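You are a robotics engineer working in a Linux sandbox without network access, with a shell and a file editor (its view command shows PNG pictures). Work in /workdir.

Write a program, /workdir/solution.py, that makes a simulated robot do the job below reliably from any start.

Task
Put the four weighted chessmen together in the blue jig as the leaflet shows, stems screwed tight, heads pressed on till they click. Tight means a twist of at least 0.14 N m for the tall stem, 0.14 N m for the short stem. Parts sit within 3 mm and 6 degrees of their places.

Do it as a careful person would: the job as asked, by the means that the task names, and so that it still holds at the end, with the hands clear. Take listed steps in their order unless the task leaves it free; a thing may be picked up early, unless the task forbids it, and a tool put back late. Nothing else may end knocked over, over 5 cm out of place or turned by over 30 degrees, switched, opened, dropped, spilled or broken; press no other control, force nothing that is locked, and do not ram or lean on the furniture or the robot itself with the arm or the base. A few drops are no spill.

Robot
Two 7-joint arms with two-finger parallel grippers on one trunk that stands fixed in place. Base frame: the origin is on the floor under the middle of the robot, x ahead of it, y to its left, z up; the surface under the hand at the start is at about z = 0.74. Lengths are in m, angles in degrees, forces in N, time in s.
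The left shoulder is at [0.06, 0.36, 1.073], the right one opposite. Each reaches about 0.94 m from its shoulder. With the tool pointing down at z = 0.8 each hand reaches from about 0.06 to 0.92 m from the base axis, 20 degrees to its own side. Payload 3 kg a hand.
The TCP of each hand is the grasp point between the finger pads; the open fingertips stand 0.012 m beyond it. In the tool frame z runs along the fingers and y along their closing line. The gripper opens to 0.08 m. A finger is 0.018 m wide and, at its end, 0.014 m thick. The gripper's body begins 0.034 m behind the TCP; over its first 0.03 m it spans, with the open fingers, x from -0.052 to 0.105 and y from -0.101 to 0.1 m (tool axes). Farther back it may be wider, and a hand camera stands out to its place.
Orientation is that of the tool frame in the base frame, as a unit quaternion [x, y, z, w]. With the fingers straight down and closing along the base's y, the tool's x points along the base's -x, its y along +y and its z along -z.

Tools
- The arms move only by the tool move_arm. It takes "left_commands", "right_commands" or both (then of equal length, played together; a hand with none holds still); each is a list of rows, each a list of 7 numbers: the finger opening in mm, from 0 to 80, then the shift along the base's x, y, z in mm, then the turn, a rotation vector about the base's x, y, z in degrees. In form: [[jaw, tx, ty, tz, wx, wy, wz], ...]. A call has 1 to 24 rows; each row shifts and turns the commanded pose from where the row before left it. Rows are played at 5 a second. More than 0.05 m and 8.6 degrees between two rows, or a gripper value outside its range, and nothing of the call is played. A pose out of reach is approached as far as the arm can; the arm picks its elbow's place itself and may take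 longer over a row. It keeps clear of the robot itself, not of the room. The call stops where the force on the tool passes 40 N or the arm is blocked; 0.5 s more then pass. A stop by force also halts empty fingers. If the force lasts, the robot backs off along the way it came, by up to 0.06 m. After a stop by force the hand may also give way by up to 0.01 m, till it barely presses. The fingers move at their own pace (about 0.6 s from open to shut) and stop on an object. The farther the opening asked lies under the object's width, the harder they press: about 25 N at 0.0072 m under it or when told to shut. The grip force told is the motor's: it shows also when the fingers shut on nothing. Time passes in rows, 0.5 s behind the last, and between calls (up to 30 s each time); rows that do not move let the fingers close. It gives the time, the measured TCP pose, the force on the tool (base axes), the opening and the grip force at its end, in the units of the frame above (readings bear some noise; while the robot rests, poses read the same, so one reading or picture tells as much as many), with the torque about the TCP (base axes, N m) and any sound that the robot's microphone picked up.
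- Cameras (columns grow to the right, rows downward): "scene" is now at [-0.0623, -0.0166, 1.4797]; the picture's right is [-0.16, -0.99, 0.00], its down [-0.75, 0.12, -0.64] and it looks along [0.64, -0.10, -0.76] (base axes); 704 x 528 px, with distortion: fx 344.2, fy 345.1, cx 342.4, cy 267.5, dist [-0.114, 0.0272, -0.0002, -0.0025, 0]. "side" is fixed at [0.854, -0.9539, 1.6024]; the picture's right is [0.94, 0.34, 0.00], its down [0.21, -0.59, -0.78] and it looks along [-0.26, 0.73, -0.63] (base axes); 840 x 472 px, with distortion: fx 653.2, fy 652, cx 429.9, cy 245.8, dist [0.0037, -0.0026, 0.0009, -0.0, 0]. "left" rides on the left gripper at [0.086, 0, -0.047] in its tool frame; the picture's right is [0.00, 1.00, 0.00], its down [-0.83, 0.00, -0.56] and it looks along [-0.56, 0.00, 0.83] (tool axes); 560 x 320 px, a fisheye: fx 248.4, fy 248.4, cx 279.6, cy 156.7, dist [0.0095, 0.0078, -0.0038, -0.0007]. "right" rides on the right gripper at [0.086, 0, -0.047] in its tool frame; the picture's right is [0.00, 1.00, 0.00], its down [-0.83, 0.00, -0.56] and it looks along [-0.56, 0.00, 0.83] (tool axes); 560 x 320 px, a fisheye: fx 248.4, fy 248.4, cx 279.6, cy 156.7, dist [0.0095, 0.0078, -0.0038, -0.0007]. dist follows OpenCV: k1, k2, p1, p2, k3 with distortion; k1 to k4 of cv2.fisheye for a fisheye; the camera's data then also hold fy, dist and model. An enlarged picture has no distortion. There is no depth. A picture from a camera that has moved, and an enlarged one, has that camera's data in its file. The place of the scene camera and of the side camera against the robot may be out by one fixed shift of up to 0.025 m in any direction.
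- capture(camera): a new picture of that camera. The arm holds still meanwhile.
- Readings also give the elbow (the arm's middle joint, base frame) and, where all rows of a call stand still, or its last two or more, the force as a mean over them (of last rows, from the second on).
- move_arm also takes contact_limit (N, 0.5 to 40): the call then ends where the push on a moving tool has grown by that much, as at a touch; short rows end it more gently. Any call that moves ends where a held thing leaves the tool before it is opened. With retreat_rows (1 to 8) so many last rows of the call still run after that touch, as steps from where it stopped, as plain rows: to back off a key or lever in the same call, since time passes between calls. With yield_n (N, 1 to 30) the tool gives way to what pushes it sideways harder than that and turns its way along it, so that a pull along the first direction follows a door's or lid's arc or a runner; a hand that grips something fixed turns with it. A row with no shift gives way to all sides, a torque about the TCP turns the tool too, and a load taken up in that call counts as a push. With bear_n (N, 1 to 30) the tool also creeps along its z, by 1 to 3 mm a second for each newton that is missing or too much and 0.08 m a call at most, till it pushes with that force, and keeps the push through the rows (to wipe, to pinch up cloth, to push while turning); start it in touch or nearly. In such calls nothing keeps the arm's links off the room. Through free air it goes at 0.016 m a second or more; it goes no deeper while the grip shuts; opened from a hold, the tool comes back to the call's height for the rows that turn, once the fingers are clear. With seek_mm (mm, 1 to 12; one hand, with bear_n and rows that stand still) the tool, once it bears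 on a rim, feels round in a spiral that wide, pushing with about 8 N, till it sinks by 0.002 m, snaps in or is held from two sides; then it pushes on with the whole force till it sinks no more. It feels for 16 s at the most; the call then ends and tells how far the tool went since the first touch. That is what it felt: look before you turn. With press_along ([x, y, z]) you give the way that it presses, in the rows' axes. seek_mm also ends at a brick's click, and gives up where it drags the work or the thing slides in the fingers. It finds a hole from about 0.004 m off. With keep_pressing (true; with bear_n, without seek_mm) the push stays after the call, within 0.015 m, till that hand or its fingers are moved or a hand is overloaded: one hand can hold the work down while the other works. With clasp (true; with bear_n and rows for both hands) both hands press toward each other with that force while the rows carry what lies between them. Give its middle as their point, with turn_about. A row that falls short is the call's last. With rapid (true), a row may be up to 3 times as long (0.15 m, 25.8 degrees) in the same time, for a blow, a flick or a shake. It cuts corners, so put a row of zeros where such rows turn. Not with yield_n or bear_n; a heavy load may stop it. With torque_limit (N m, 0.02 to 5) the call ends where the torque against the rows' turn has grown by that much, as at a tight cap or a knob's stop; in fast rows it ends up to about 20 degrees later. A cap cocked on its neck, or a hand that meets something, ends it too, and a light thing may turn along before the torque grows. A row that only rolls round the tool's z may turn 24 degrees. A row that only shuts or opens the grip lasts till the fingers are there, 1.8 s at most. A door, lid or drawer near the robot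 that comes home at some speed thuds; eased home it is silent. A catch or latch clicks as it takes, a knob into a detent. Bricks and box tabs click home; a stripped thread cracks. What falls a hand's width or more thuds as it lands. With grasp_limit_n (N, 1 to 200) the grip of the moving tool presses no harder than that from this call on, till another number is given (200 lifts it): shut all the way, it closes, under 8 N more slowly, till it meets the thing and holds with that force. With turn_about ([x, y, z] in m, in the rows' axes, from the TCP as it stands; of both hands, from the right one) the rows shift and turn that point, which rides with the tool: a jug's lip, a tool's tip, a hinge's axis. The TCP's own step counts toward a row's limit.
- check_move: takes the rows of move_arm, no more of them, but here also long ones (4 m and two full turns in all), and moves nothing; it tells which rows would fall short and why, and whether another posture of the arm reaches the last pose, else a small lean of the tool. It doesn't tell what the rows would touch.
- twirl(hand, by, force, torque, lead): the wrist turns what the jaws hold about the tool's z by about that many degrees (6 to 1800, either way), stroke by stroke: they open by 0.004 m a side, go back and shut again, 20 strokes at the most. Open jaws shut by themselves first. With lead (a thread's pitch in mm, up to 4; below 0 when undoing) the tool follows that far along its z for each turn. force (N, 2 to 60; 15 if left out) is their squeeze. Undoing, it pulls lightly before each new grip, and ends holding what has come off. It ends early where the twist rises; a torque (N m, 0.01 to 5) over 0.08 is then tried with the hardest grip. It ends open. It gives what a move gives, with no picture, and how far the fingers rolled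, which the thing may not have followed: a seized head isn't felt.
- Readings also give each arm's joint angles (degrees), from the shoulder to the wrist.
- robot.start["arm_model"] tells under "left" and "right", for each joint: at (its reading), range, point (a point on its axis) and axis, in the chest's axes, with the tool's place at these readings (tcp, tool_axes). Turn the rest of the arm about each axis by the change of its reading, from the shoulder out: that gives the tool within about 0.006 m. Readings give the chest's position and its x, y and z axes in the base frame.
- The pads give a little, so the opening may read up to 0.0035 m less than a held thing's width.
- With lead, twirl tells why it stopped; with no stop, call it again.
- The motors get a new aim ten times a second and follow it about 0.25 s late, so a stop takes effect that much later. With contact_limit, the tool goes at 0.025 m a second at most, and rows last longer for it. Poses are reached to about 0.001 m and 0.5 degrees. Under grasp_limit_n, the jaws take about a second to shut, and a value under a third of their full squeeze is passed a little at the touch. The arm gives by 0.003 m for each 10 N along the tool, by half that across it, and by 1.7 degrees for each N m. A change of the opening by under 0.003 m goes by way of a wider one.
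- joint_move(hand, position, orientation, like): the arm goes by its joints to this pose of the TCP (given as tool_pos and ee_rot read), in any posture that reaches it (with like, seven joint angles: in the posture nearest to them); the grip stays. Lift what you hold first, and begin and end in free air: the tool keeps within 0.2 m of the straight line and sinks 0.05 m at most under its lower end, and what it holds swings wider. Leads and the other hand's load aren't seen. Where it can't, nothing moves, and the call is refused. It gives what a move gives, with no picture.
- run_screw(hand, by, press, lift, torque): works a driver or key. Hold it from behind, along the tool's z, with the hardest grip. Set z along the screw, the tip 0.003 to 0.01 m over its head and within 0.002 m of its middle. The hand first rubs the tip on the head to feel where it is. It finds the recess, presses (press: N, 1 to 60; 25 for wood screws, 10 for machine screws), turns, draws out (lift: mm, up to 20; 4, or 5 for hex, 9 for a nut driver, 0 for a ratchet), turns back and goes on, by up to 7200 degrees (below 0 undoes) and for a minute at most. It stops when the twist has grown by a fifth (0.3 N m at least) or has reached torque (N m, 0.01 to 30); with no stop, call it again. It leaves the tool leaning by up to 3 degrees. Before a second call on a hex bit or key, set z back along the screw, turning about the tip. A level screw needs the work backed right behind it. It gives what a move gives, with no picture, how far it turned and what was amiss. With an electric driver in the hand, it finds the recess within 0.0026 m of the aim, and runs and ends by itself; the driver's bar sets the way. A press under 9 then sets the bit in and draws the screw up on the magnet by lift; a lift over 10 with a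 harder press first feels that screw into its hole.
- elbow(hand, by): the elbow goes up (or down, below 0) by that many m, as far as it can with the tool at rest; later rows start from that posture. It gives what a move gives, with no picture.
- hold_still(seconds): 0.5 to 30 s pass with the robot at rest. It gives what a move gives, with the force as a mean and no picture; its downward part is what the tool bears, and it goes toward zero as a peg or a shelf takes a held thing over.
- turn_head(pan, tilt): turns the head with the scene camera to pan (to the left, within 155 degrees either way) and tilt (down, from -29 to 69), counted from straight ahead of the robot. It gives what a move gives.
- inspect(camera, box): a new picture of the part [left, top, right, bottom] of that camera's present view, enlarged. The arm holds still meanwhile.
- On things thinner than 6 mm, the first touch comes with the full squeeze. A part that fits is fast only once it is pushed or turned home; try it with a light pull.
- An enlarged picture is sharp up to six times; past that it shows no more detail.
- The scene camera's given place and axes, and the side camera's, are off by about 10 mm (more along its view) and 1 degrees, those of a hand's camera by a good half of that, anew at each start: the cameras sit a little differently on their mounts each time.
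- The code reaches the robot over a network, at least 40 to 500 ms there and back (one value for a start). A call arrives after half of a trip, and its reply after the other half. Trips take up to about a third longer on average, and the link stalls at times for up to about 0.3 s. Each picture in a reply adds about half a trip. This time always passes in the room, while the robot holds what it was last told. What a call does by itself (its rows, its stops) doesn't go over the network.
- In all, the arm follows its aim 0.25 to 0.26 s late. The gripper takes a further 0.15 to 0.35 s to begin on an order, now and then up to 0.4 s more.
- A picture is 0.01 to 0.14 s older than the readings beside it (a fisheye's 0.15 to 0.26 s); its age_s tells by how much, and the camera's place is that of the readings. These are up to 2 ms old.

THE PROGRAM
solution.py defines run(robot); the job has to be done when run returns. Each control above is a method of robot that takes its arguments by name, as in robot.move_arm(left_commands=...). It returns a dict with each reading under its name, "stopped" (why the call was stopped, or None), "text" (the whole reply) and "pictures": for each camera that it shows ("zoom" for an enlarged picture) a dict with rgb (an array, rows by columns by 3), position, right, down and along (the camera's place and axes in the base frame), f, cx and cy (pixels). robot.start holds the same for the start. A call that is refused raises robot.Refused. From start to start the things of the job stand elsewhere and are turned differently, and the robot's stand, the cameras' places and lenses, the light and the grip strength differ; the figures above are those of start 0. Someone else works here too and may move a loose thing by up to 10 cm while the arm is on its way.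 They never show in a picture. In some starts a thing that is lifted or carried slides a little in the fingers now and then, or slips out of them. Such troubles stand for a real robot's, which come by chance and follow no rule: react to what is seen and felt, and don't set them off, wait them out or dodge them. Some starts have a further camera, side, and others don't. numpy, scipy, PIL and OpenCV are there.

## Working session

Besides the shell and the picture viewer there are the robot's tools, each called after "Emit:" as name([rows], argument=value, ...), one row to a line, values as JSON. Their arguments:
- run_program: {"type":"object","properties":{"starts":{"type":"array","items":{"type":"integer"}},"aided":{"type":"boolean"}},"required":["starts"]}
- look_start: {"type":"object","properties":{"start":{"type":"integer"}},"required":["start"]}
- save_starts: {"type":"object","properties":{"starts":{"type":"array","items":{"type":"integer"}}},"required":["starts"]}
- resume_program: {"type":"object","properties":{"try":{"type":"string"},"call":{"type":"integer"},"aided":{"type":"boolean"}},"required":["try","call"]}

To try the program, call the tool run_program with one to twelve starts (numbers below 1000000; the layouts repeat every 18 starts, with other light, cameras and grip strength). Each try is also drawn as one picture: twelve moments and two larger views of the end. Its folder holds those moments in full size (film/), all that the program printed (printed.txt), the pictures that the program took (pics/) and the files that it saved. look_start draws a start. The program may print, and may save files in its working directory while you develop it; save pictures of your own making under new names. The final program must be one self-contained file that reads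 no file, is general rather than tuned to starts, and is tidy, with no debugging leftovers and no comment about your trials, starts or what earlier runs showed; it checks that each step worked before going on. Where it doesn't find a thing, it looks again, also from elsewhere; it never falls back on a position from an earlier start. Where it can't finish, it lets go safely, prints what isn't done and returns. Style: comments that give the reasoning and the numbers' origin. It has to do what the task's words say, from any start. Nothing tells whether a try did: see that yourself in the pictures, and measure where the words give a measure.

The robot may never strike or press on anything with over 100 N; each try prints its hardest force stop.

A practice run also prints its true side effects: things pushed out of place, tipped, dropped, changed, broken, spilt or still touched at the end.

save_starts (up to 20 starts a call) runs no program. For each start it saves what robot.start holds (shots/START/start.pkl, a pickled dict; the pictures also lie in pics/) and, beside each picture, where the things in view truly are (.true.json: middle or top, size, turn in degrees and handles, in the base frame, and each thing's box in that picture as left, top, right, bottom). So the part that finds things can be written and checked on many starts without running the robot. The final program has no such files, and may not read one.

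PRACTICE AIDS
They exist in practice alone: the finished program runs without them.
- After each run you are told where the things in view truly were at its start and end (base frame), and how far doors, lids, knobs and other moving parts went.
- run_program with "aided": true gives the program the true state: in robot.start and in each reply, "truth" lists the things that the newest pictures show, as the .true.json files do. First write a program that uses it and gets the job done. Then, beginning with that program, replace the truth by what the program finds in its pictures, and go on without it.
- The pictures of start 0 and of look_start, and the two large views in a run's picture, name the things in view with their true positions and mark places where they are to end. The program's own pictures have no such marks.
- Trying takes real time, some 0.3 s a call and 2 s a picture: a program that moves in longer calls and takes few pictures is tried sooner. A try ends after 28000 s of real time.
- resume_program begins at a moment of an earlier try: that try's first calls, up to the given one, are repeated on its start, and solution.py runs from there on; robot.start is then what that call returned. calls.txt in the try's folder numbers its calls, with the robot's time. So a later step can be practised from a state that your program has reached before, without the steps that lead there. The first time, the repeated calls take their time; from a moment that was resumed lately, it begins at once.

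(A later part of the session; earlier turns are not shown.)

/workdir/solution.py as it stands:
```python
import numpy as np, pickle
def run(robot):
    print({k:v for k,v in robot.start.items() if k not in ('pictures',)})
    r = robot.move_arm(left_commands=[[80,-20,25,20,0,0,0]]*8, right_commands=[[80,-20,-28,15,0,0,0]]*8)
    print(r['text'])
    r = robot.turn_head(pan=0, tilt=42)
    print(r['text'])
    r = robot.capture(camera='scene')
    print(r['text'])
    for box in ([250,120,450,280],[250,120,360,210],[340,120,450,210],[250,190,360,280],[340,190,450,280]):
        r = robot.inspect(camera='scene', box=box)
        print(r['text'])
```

View /workdir/pics/m0.png

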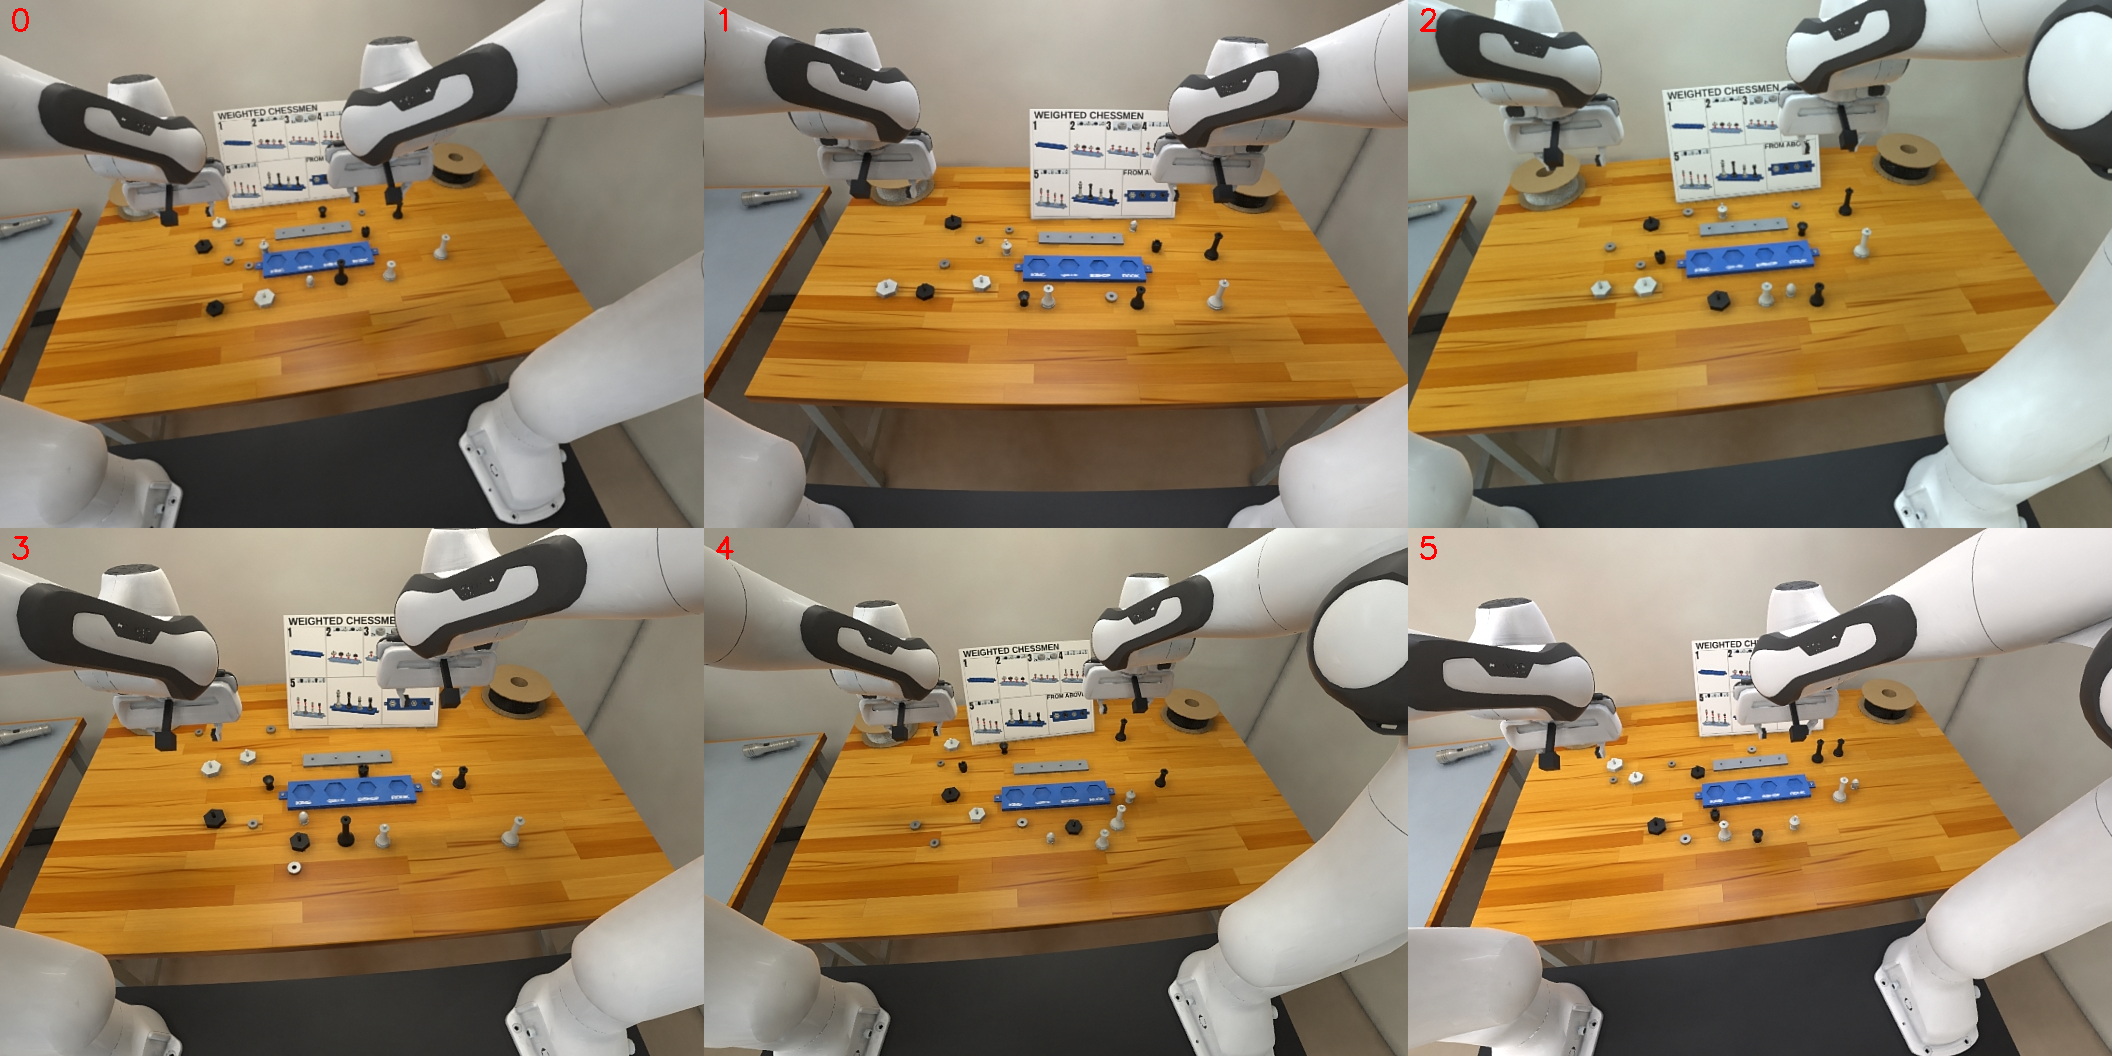

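View /workdir/pics/m1.png

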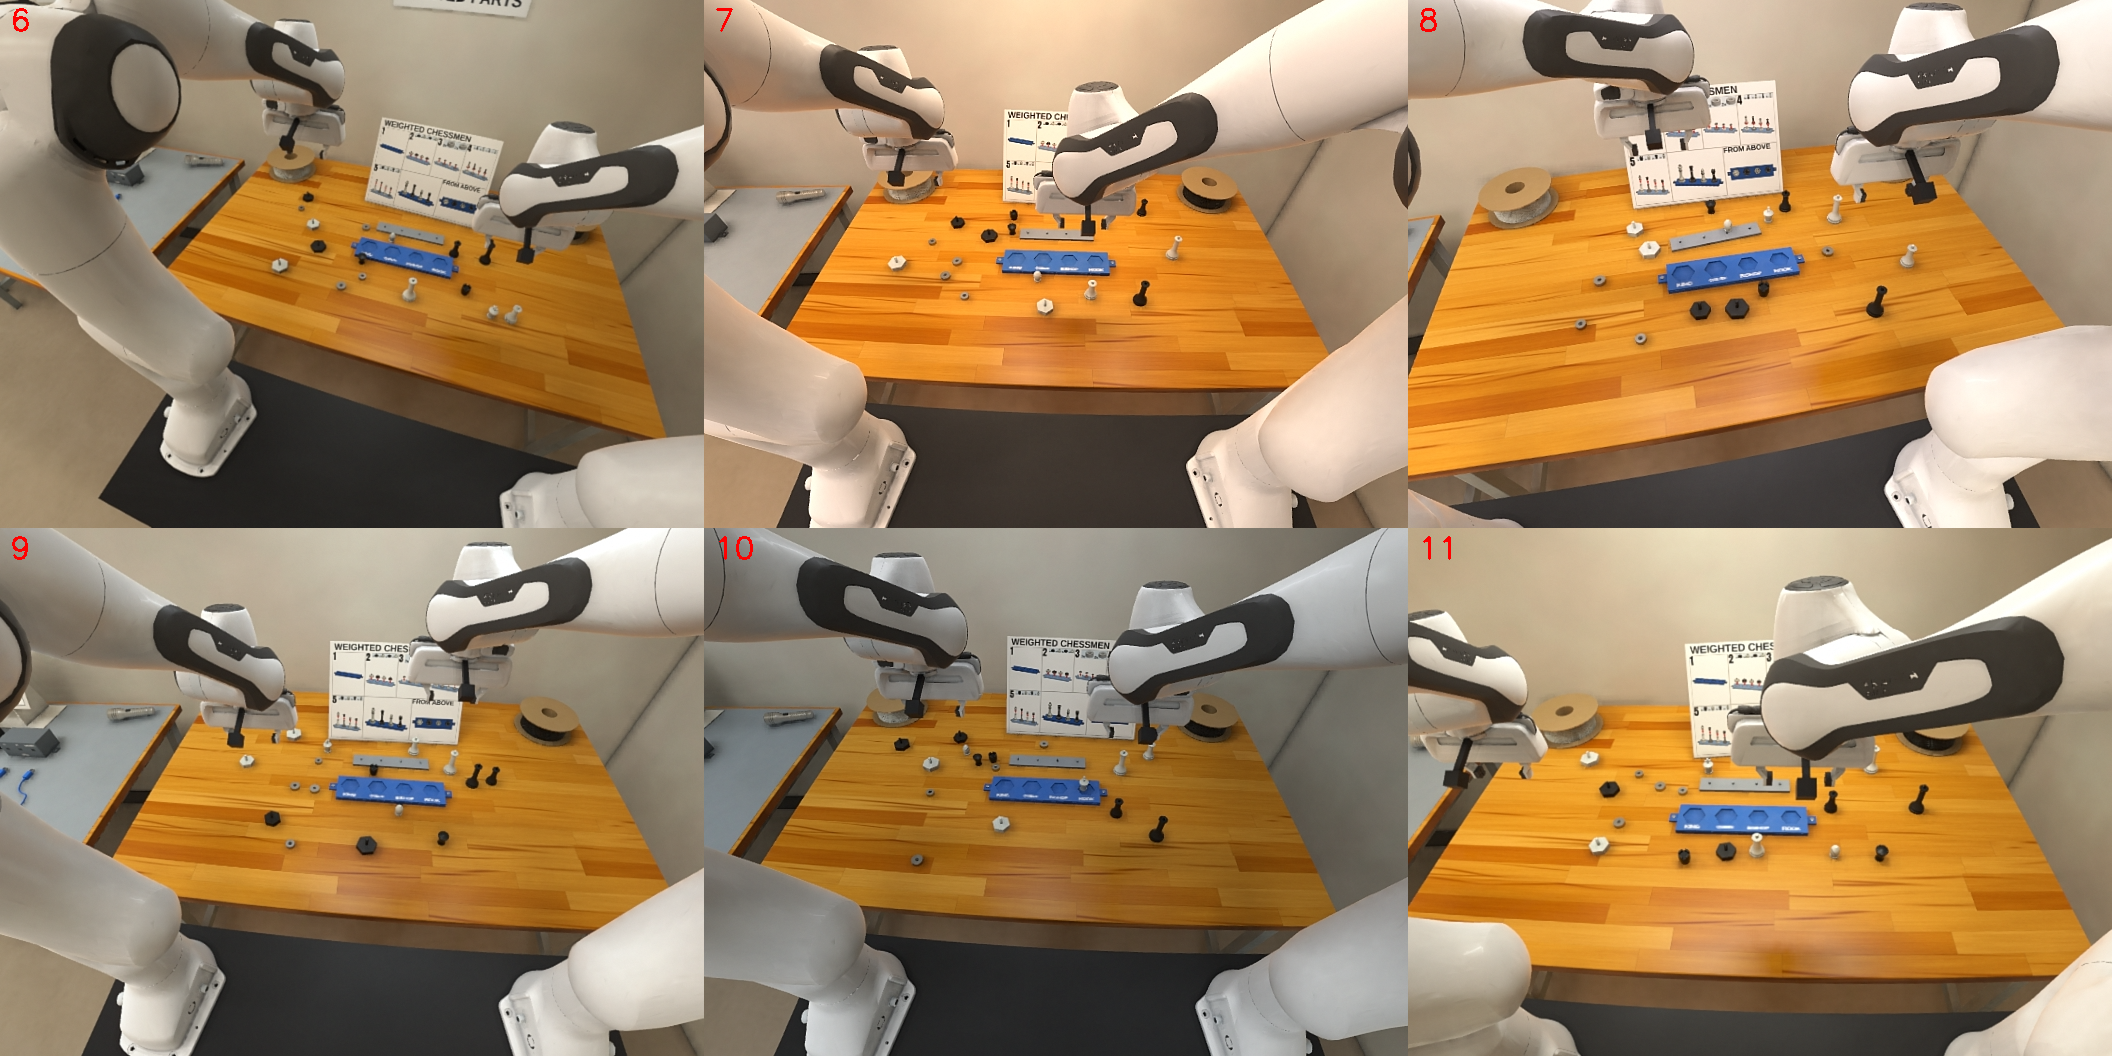

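View /workdir/pics/m2.png

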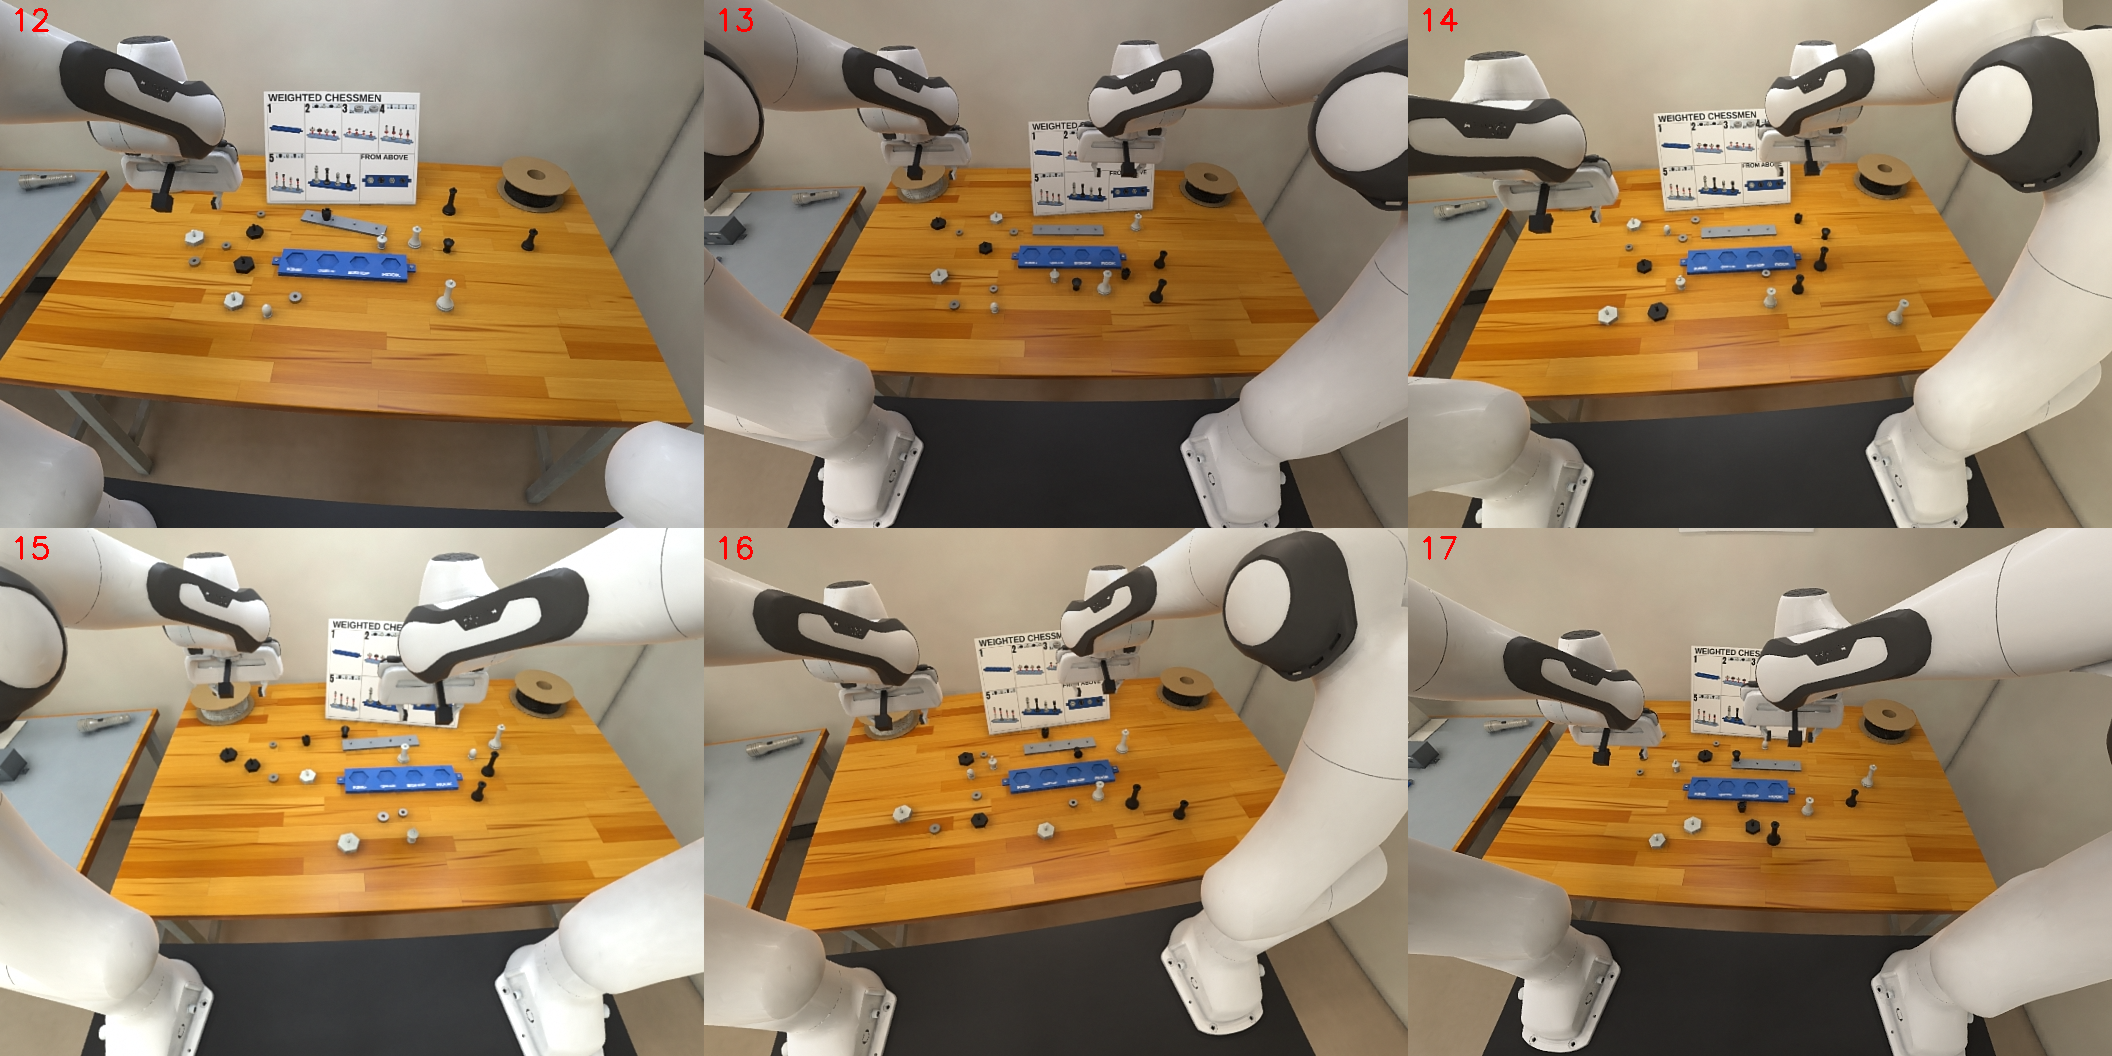

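```bash
cd /workdir; cat > tools_stats.py <<'EOF'
import json, glob, numpy as np, collections
allp=collections.defaultdict(list)
for s in range(18):
    things={}
    for f in glob.glob(f'shots/{s}/pics/*.true.json'):
        for t in json.load(open(f))['things']:
            things[(t['name'],tuple(t['centre']))]=t
    P=np.array([k[1] for k in things]); N=[k[0] for k in things]
    D=np.linalg.norm(P[:,None,:2]-P[None,:,:2],axis=2)+np.eye(len(P))
    i,j=np.unravel_index(D.argmin(),D.shape)
    print(s,len(things),'min dist %.3f'%D.min(),N[i],N[j],'z0',set(t['foot_top_z'][0] for t in things.values()),'tilt',set(t['tilt'] for t in things.values()))
    for t in things.values(): allp[t['name']].append(t['centre']+t['size'])
for n,v in allp.items():
    v=np.array(v); print(n,len(v),v.min(0),v.max(0))
EOF
python3 tools_stats.py
```

```text
0 16 min dist 0.065 large steel weight small steel weight z0 {0.74} tilt {0}
1 16 min dist 0.056 queen head short stem z0 {0.74} tilt {0}
2 16 min dist 0.049 small steel weight rook head z0 {0.74} tilt {0}
3 16 min dist 0.060 king head short stem z0 {0.74} tilt {0}
4 16 min dist 0.073 small foot bishop head z0 {0.74} tilt {0}
5 16 min dist 0.063 short stem rook head z0 {0.74} tilt {0}
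6 16 min dist 0.056 king head short stem z0 {0.74} tilt {0}
7 16 min dist 0.060 large steel weight large steel weight z0 {0.74} tilt {0}
8 16 min dist 0.069 king head short stem z0 {0.74, 0.748} tilt {0}
9 16 min dist 0.058 large steel weight large steel weight z0 {0.74} tilt {0}
10 16 min dist 0.036 small steel weight rook head z0 {0.74, 0.748} tilt {0}
11 16 min dist 0.063 large steel weight small steel weight z0 {0.74} tilt {0}
12 16 min dist 0.073 large steel weight bishop head z0 {0.74, 0.748} tilt {0}
13 16 min dist 0.067 small steel weight bishop head z0 {0.74} tilt {0}
14 16 min dist 0.057 large steel weight bishop head z0 {0.74} tilt {0}
15 16 min dist 0.053 large steel weight small steel weight z0 {0.74, 0.733} tilt {0, 82}
16 16 min dist 0.056 large foot small steel weight z0 {0.74, 0.73} tilt {0, 81}
17 16 min dist 0.069 small foot tall stem z0 {0.74, 0.748} tilt {0}
large foot 36 [ 0.39  -0.092  0.757  0.053  0.046  0.034] [0.868 0.524 0.757 0.053 0.046 0.034]
large steel weight 36 [ 0.345 -0.338  0.745  0.028  0.028  0.01 ] [0.846 0.415 0.745 0.028 0.028 0.01 ]
small foot 36 [ 0.39  -0.136  0.757  0.046  0.04   0.034] [0.832 0.456 0.757 0.046 0.04  0.034]
small steel weight 36 [ 0.388 -0.254  0.745  0.023  0.023  0.01 ] [0.868 0.456 0.745 0.023 0.023 0.01 ]
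tall stem 36 [ 0.365 -0.458  0.78   0.038  0.038  0.081] [0.928 0.007 0.78  0.038 0.038 0.081]
king head 18 [ 0.397 -0.308  0.763  0.026  0.025  0.046] [0.812 0.259 0.771 0.026 0.025 0.046]
queen head 18 [ 0.427 -0.312  0.752  0.028  0.027  0.033] [0.814 0.258 0.764 0.028 0.027 0.033]
short stem 36 [ 0.404 -0.519  0.77   0.033  0.033  0.061] [0.832 0.013 0.77  0.033 0.033 0.061]
bishop head 18 [ 0.401 -0.387  0.756  0.02   0.02   0.032] [0.853 0.304 0.764 0.02  0.02  0.032]
rook head 18 [ 0.472 -0.298  0.754  0.026  0.025  0.028] [0.859 0.216 0.762 0.026 0.025 0.028]
```

```bash
cd /workdir; cat > tools_stats2.py <<'EOF'
import json, glob, numpy as np, collections
for s in range(18):
    things={}
    for f in glob.glob(f'shots/{s}/pics/*.true.json'):
        for t in json.load(open(f))['things']:
            things[(t['name'],tuple(t['centre']))]=t
    for t in things.values():
        if t['tilt'] or t['foot_top_z'][0]!=0.74: print(s,t)
EOF
python3 tools_stats2.py
python3 - <<'EOF'
import pickle, cv2, numpy as np
ims=[]
for s in (8,10,12,15,16,17):
    d=pickle.load(open(f'/workdir/shots/{s}/start.pkl','rb'))
    im=d['pictures']['side']['rgb'][:,:,::-1].copy()
    cv2.putText(im,str(s),(10,30),0,1,(0,0,255),2)
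    ims.append(cv2.resize(im,(840,472)))
cv2.imwrite('/workdir/pics/side.png',np.vstack([np.hstack(ims[i:i+2]) for i in (0,2,4)]))
EOF
```

```text
8 {'name': 'bishop head', 'centre': [0.725, -0.111, 0.764], 'size': [0.02, 0.02, 0.032], 'yaw': -75.0, 'tilt': 0, 'foot_top_z': [0.748, 0.78], 'box': [190, 117, 206, 135]}
10 {'name': 'king head', 'centre': [0.601, -0.056, 0.771], 'size': [0.026, 0.025, 0.046], 'yaw': 8.0, 'tilt': 0, 'foot_top_z': [0.748, 0.794], 'box': [87, 117, 105, 138]}
12 {'name': 'rook head', 'centre': [0.859, 0.107, 0.762], 'size': [0.026, 0.025, 0.028], 'yaw': 126.0, 'tilt': 0, 'foot_top_z': [0.748, 0.776], 'box': [167, 221, 183, 240]}
15 {'name': 'queen head', 'centre': [0.785, -0.005, 0.752], 'size': [0.028, 0.027, 0.033], 'yaw': -64.0, 'tilt': 82, 'foot_top_z': [0.733, 0.771], 'box': [133, 164, 150, 186]}
16 {'name': 'queen head', 'centre': [0.675, -0.216, 0.752], 'size': [0.028, 0.027, 0.033], 'yaw': 80.0, 'tilt': 81, 'foot_top_z': [0.73, 0.774], 'box': [56, 137, 72, 158]}
17 {'name': 'queen head', 'centre': [0.721, 0.066, 0.764], 'size': [0.028, 0.027, 0.033], 'yaw': 58.0, 'tilt': 0, 'foot_top_z': [0.748, 0.781], 'box': [132, 210, 153, 235]}
```

View /workdir/pics/side.png

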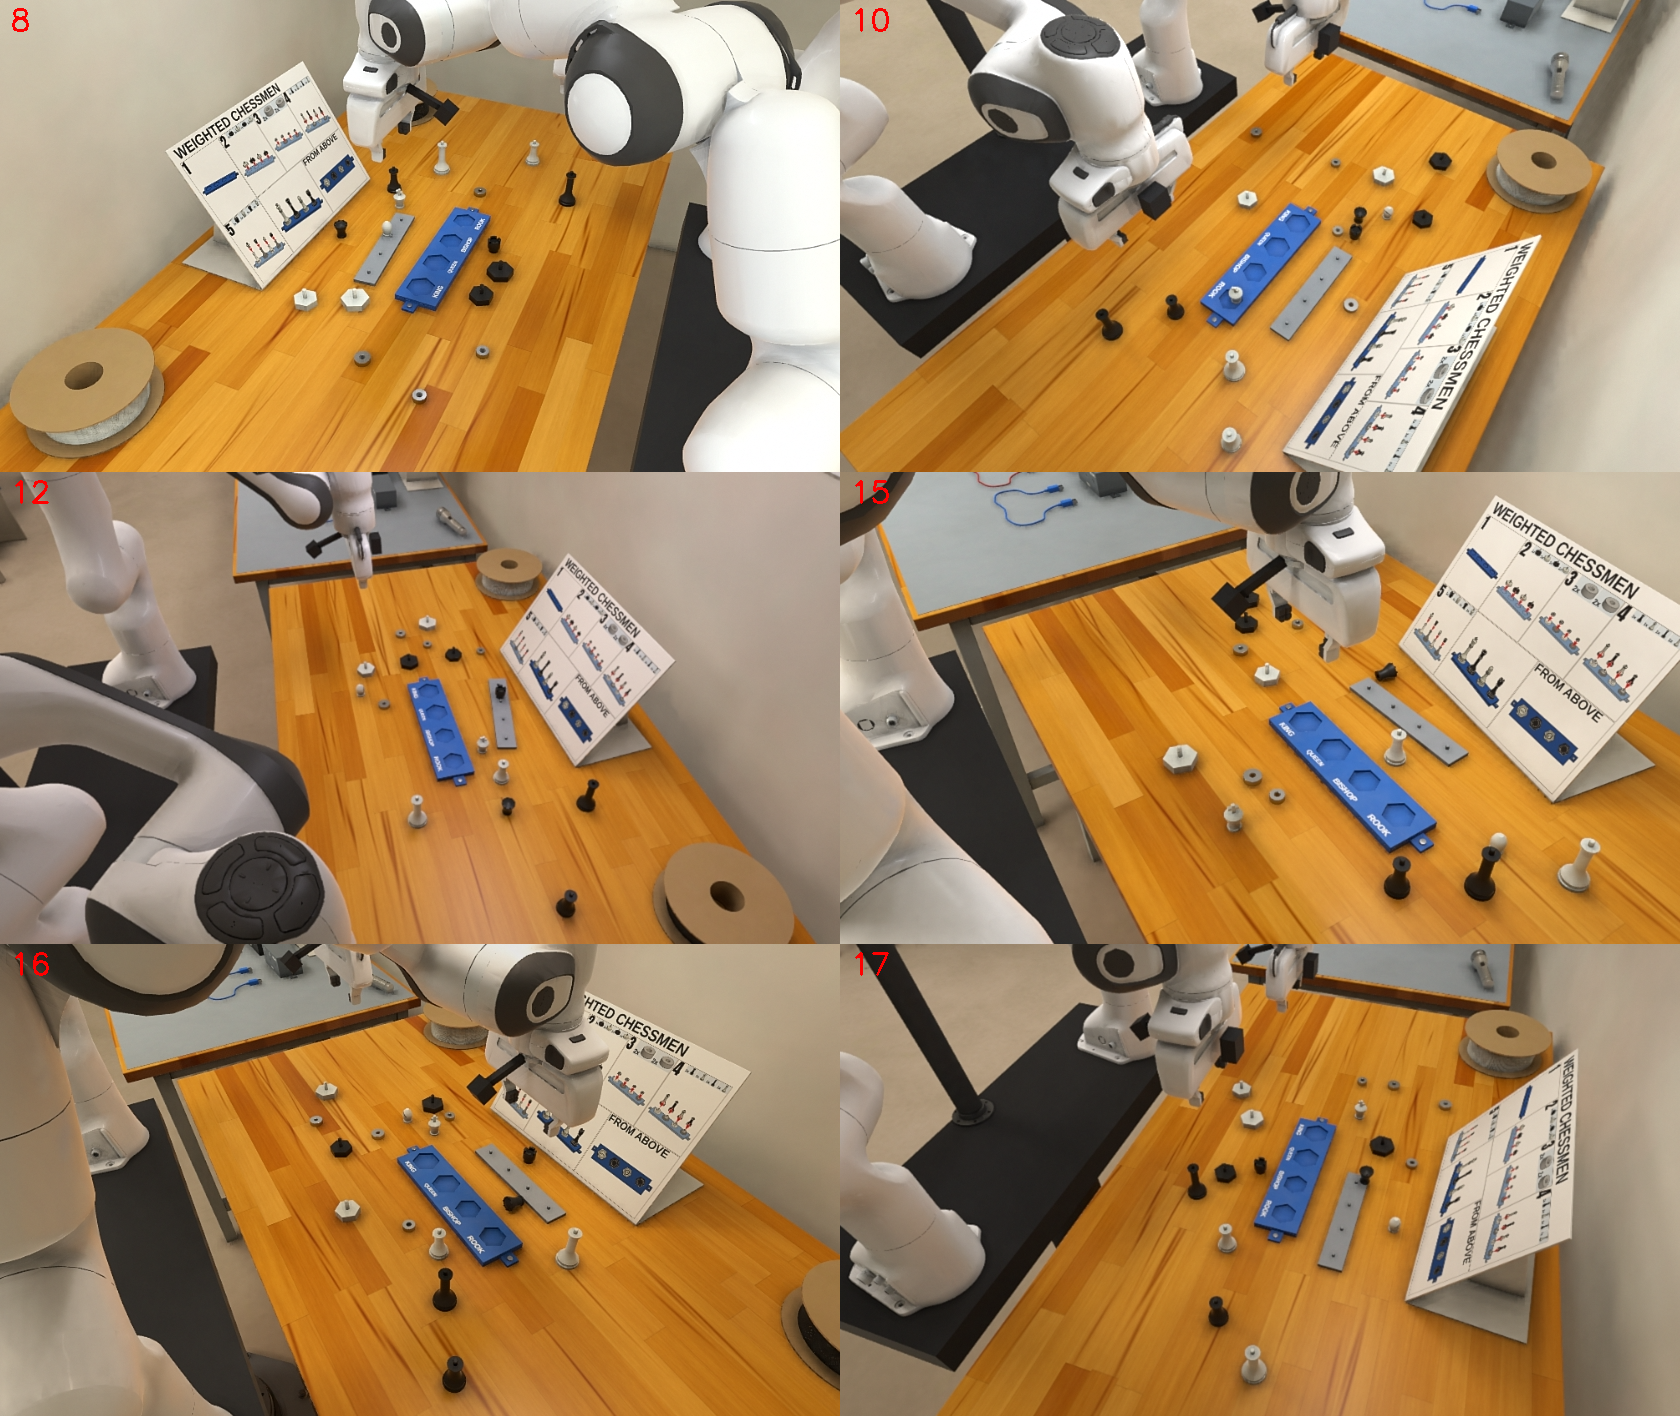

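```bash
mkdir -p /workdir/dev && cd /workdir && cat > dev/base.py <<'EOF'
import math, pickle
import numpy as np
import cv2
from scipy.spatial.transform import Rotation as Rot

DOWN = np.diag([-1.0, 1.0, -1.0])
def Rz(d): return Rot.from_euler('z', d, degrees=True).as_matrix()
def Ry(d): return Rot.from_euler('y', d, degrees=True).as_matrix()
def Rx(d): return Rot.from_euler('x', d, degrees=True).as_matrix()

class Bot:
    def __init__(s, robot):
        s.r = robot; s.last = robot.start
        s.jaw = {h: robot.start[h+'_opening']*1000 for h in ('left','right')}
    def pose(s, h):
        return np.array(s.last[h+'_tool_pos']), Rot.from_quat(s.last[h+'_ee_rot']).as_matrix()
    def call(s, name, **k):
        r = getattr(s.r, name)(**k)
        if 'left_tool_pos' in r: s.last = r
        return r
    def rows(s, h, p, R, jaw=None, step=0.04, ang=8.0):
        p0, R0 = s.pose(h)
        if jaw is not None: s.jaw[h] = jaw
        d = np.array(p) - p0
        w = Rot.from_matrix(R @ R0.T).as_rotvec(degrees=True)
        n = max(1, math.ceil(np.linalg.norm(d)/step), math.ceil(np.linalg.norm(w)/ang))
        return [[min(80,s.jaw[h]), *(d*1000/n), *(w/n)]]*n
    def go(s, h, p, R=None, jaw=None, step=0.04, **k):
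        if R is None: R = s.pose(h)[1]
        rows = s.rows(h, p, R, jaw, step)
        for i in range(0, len(rows), 24):
            r = s.call('move_arm', **{h+'_commands': [[float(x) for x in q] for q in rows[i:i+24]]}, **k)
            if r['stopped']: print('STOPPED', r['stopped']); break
        return r

def project(cam, P):
    P = np.atleast_2d(P) - np.array(cam['position'])
    X = P @ np.array([cam['right'], cam['down'], cam['along']]).T
    x, y = X[:,0]/X[:,2], X[:,1]/X[:,2]
    m = cam.get('model')
    if m == 'fisheye':
        r = np.hypot(x,y)+1e-12; t = np.arctan(r); k = cam['dist']
        td = t*(1+k[0]*t**2+k[1]*t**4+k[2]*t**6+k[3]*t**8)
        x, y = x*td/r, y*td/r
    elif m == 'radial':
        k1,k2,p1,p2,k3 = cam['dist']; r2 = x*x+y*y; g = 1+k1*r2+k2*r2**2+k3*r2**3
        x, y = x*g+2*p1*x*y+p2*(r2+2*x*x), y*g+p1*(r2+2*y*y)+2*p2*x*y
    return np.c_[cam['f']*x+cam['cx'], cam.get('fy',cam['f'])*y+cam['cy']]
EOF
cat > dev/e1.py <<'EOF'
def run(robot):
    b = Bot(robot)
    T = robot.start['truth']
    b.go('left',[0.39,0.43,1.15]); b.go('right',[0.35,-0.40,1.15])
    robot.turn_head(pan=0, tilt=42)
    out=[]
    for box in ([283,168,348,217],[330,168,395,217],[360,168,425,217],[283,208,348,257],[318,208,383,257],[360,208,425,257]):
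        r = robot.inspect(camera='scene', box=box); print(r['text'])
    # leaflet with hand camera
    b.go('right',[0.74,-0.05,0.93], Ry(-25)@DOWN)
    r = robot.capture(camera='right'); print(r['text'], r.keys())
    cam = r['pictures']['right']
    print({k:v for k,v in cam.items() if k!='rgb'})
    for box in ([140,40,420,200],[180,80,290,160],[270,80,380,160]):
        r = robot.inspect(camera='right', box=box); print(r['text'])
        print({k:v for k,v in r['pictures']['zoom'].items() if k!='rgb'}, r['pictures']['zoom']['rgb'].shape)
    b.go('right',[0.62,-0.02,0.90], DOWN)
    r = robot.capture(camera='right')
    for box in ([100,20,460,240],[180,80,290,160],[270,80,380,160],[0,0,200,140]):
        r = robot.inspect(camera='right', box=box); print(r['text'])
        print({k:v for k,v in r['pictures']['zoom'].items() if k!='rgb'}, r['pictures']['zoom']['rgb'].shape)
EOF
cat dev/base.py dev/e1.py > solution.py
```

```text
(no output)
```

Emit:
run_program(starts=[0], aided=true)

```text
start 0: the program ran to its end; ended at 15 s after 20 calls; force stops 0; side effects: none; picture: runs/003_start0/film.png
truly, at the start (base frame, m): large foot middle [0.477, 0.1, 0.757], turned 38.0 degrees; large steel weight middle [0.625, 0.199, 0.745], turned -172.0 degrees; large foot middle [0.692, 0.275, 0.757], turned 27.0 degrees; large steel weight middle [0.697, 0.173, 0.745], turned 80.0 degrees; small foot middle [0.784, 0.235, 0.757], turned -167.0 degrees; small steel weight middle [0.595, 0.141, 0.745], turned -55.0 degrees; small foot middle [0.466, 0.226, 0.757], turned -72.0 degrees; small steel weight middle [0.765, -0.211, 0.745], turned 21.0 degrees; tall stem middle [0.554, -0.399, 0.78], turned -5.0 degrees; king head middle [0.647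, 0.096, 0.763], turned 158.0 degrees; tall stem middle [0.511, -0.102, 0.78], turned -32.0 degrees; queen head middle [0.774, -0.087, 0.756], turned 155.0 degrees; short stem middle [0.501, -0.233, 0.77], turned -164.0 degrees; bishop head middle [0.509, -0.02, 0.756], turned -118.0 degrees; short stem middle [0.736, -0.322, 0.77], turned 158.0 degrees; rook head middle [0.666, -0.201, 0.754], turned -84.0 degrees
truly, at the end (base frame, m): large foot middle [0.477, 0.1, 0.757], turned 38.0 degrees; large steel weight middle [0.625, 0.199, 0.745], turned -172.0 degrees; large foot middle [0.692, 0.275, 0.757], turned 27.0 degrees; large steel weight middle [0.697, 0.173, 0.745], turned 80.0 degrees; small foot middle [0.784, 0.235, 0.757], turned -167.0 degrees; small steel weight middle [0.595, 0.141, 0.745], turned -55.0 degrees; small foot middle [0.466, 0.226, 0.757], turned -72.0 degrees; small steel weight middle [0.765, -0.211, 0.745], turned 21.0 degrees; tall stem middle [0.554, -0.399, 0.78], turned -5.0 degrees; king head middle [0.647, 0.096, 0.763], turned 158.0 degrees; tall stem middle [0.511, -0.102, 0.78], turned -32.0 degrees; queen head middle [0.774, -0.087, 0.756], turned 155.0 degrees; short stem middle [0.501, -0.233, 0.77], turned -164.0 degrees; bishop head middle [0.509, -0.02, 0.756], turned -118.0 degrees; short stem middle [0.736, -0.322, 0.77], turned 158.0 degrees; rook head middle [0.666, -0.201, 0.754], turned -84.0 degrees
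 own
taken dict_keys(['stopped', 'text', 'taken', 'truth', 'pictures'])
{'position': array([ 0.6455, -0.0477,  0.9378]), 'right': array([ 0.0047,  1.    , -0.0044]), 'down': array([0.5218, 0.0013, 0.8531]), 'along': array([ 0.8531, -0.0063, -0.5217]), 'f': 248.4, 'cx': 279.6, 'cy': 156.7, 'fy': 248.4, 'dist': array([ 0.0095,  0.0078, -0.0038, -0.0007]), 'model': 'fisheye', 'age_s': 0.214}
1.64 times; it has an f, cx and cy of its own
{'position': array([ 0.6456, -0.0481,  0.938 ]), 'right': array([ 0.0047,  1.    , -0.0038]), 'down': array([5.202e-01, 8.000e-04, 8.541e-01]), 'along': array([ 0.8541, -0.006 , -0.5201]), 'f': 408.2, 'cx': 278.9, 'cy': 356.4, 'age_s': 0.211} (560, 560, 3)
4.69 times; it has an f, cx and cy of its own
{'position': array([ 0.6455, -0.0481,  0.9381]), 'right': array([ 0.0045,  1.    , -0.0036]), 'down': array([5.197e-01, 7.000e-04, 8.543e-01]), 'along': array([ 0.8543, -0.0057, -0.5197]), 'f': 1164.3, 'cx': 509.4, 'cy': 468.0, 'age_s': 0.194} (560, 560, 3)
4.68 times; it has an f, cx and cy of its own
{'position': array([ 0.6455, -0.0482,  0.9381]), 'right': array([ 0.0046,  1.    , -0.0035]), 'down': array([5.197e-01, 6.000e-04, 8.543e-01]), 'along': array([ 0.8543, -0.0058, -0.5196]), 'f': 1163.1, 'cx': 46.0, 'cy': 467.8, 'age_s': 0.214} (560, 560, 3)
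1.12 times; it has an f, cx and cy of its own
{'position': array([ 0.535 , -0.0194,  0.9464]), 'right': array([-2.0e-04,  1.0e+00,  5.9e-03]), 'down': array([ 0.8217, -0.0032,  0.57  ]), 'along': array([ 0.57  ,  0.0049, -0.8217]), 'f': 278.8, 'cx': 278.9, 'cy': 326.9, 'age_s': 0.19} (560, 560, 3)
4.69 times; it has an f, cx and cy of its own
{'position': array([ 0.535 , -0.0194,  0.9464]), 'right': array([-1.0e-04,  1.0e+00,  5.9e-03]), 'down': array([ 0.8218, -0.0033,  0.5698]), 'along': array([ 0.5698,  0.0049, -0.8218]), 'f': 1164.3, 'cx': 509.4, 'cy': 468.0, 'age_s': 0.187} (560, 560, 3)
4.68 times; it has an f, cx and cy of its own
{'position': array([ 0.535 , -0.0194,  0.9464]), 'right': array([-1.0e-04,  1.0e+00,  5.9e-03]), 'down': array([ 0.8218, -0.0033,  0.5698]), 'along': array([ 0.5698,  0.0049, -0.8218]), 'f': 1163.1, 'cx': 46.0, 'cy': 467.8, 'age_s': 0.194} (560, 560, 3)
1.09 times; it has an f, cx and cy of its own
{'position': array([ 0.535 , -0.0194,  0.9464]), 'right': array([-1.0e-04,  1.0e+00,  5.9e-03]), 'down': array([ 0.8218, -0.0032,  0.5698]), 'along': array([ 0.5698,  0.0049, -0.8218]), 'f': 269.9, 'cx': 578.6, 'cy': 578.6, 'age_s': 0.2} (560, 560, 3)
```

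```bash
cd /workdir; ls runs/003_start0/pics; cat runs/003_start0/calls.txt | tr '\n' ';'; cat > dev/mont.py <<'EOF'
import sys, cv2, numpy as np
def mont(files, out, cols, w=None):
    ims=[cv2.imread(f) if isinstance(f,str) else f for f in files]
    if w: ims=[cv2.resize(i,(w,int(i.shape[0]*w/i.shape[1])),interpolation=cv2.INTER_AREA) for i in ims]
    H=max(i.shape[0] for i in ims); W=max(i.shape[1] for i in ims)
    rows=(len(ims)+cols-1)//cols
    m=np.zeros((rows*H,cols*W,3),np.uint8)
    for k,i in enumerate(ims):
        m[k//cols*H:k//cols*H+i.shape[0],k%cols*W:k%cols*W+i.shape[1]]=i
        if isinstance(files[k],str): cv2.putText(m,files[k].split('/')[-1][:-4],(k%cols*W+4,k//cols*H+14),0,0.45,(0,0,255),1)
    cv2.imwrite(out,m)
if __name__=='__main__':
    mont(sys.argv[4:],sys.argv[1],int(sys.argv[2]),int(sys.argv[3]))
EOF
python3 dev/mont.py pics/a.png 3 0 $(ls runs/003_start0/pics/*zoom.png | head -6)
python3 dev/mont.py pics/b.png 3 0 $(ls runs/003_start0/pics/*zoom.png | tail -7 | head -6)
```

```text
000_left.json
000_left.png
000_right.json
000_right.png
000_scene.json
000_scene.png
000_side.json
000_side.png
005_zoom.json
005_zoom.png
006_zoom.json
006_zoom.png
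007_zoom.json
007_zoom.png
008_zoom.json
008_zoom.png
009_zoom.json
009_zoom.png
010_zoom.json
010_zoom.png
013_right.json
013_right.png
014_zoom.json
014_zoom.png
015_zoom.json
015_zoom.png
016_zoom.json
016_zoom.png
018_right.json
018_right.png
019_zoom.json
019_zoom.png
020_zoom.json
020_zoom.png
021_zoom.json
021_zoom.png
022_zoom.json
022_zoom.png
1 2.3 s move_arm;2 4.5 s move_arm;3 5.8 s turn_head;4 5.9 s inspect;5 6.2 s inspect;6 6.4 s inspect;7 6.7 s inspect;8 6.9 s inspect;9 7.1 s inspect;10 10.9 s move_arm;11 11.0 s capture;12 11.2 s inspect;13 11.5 s inspect;14 11.7 s inspect;15 13.4 s move_arm;16 13.5 s capture;17 13.7 s inspect;18 14.0 s inspect;19 14.2 s inspect;20 14.4 s inspect;
```

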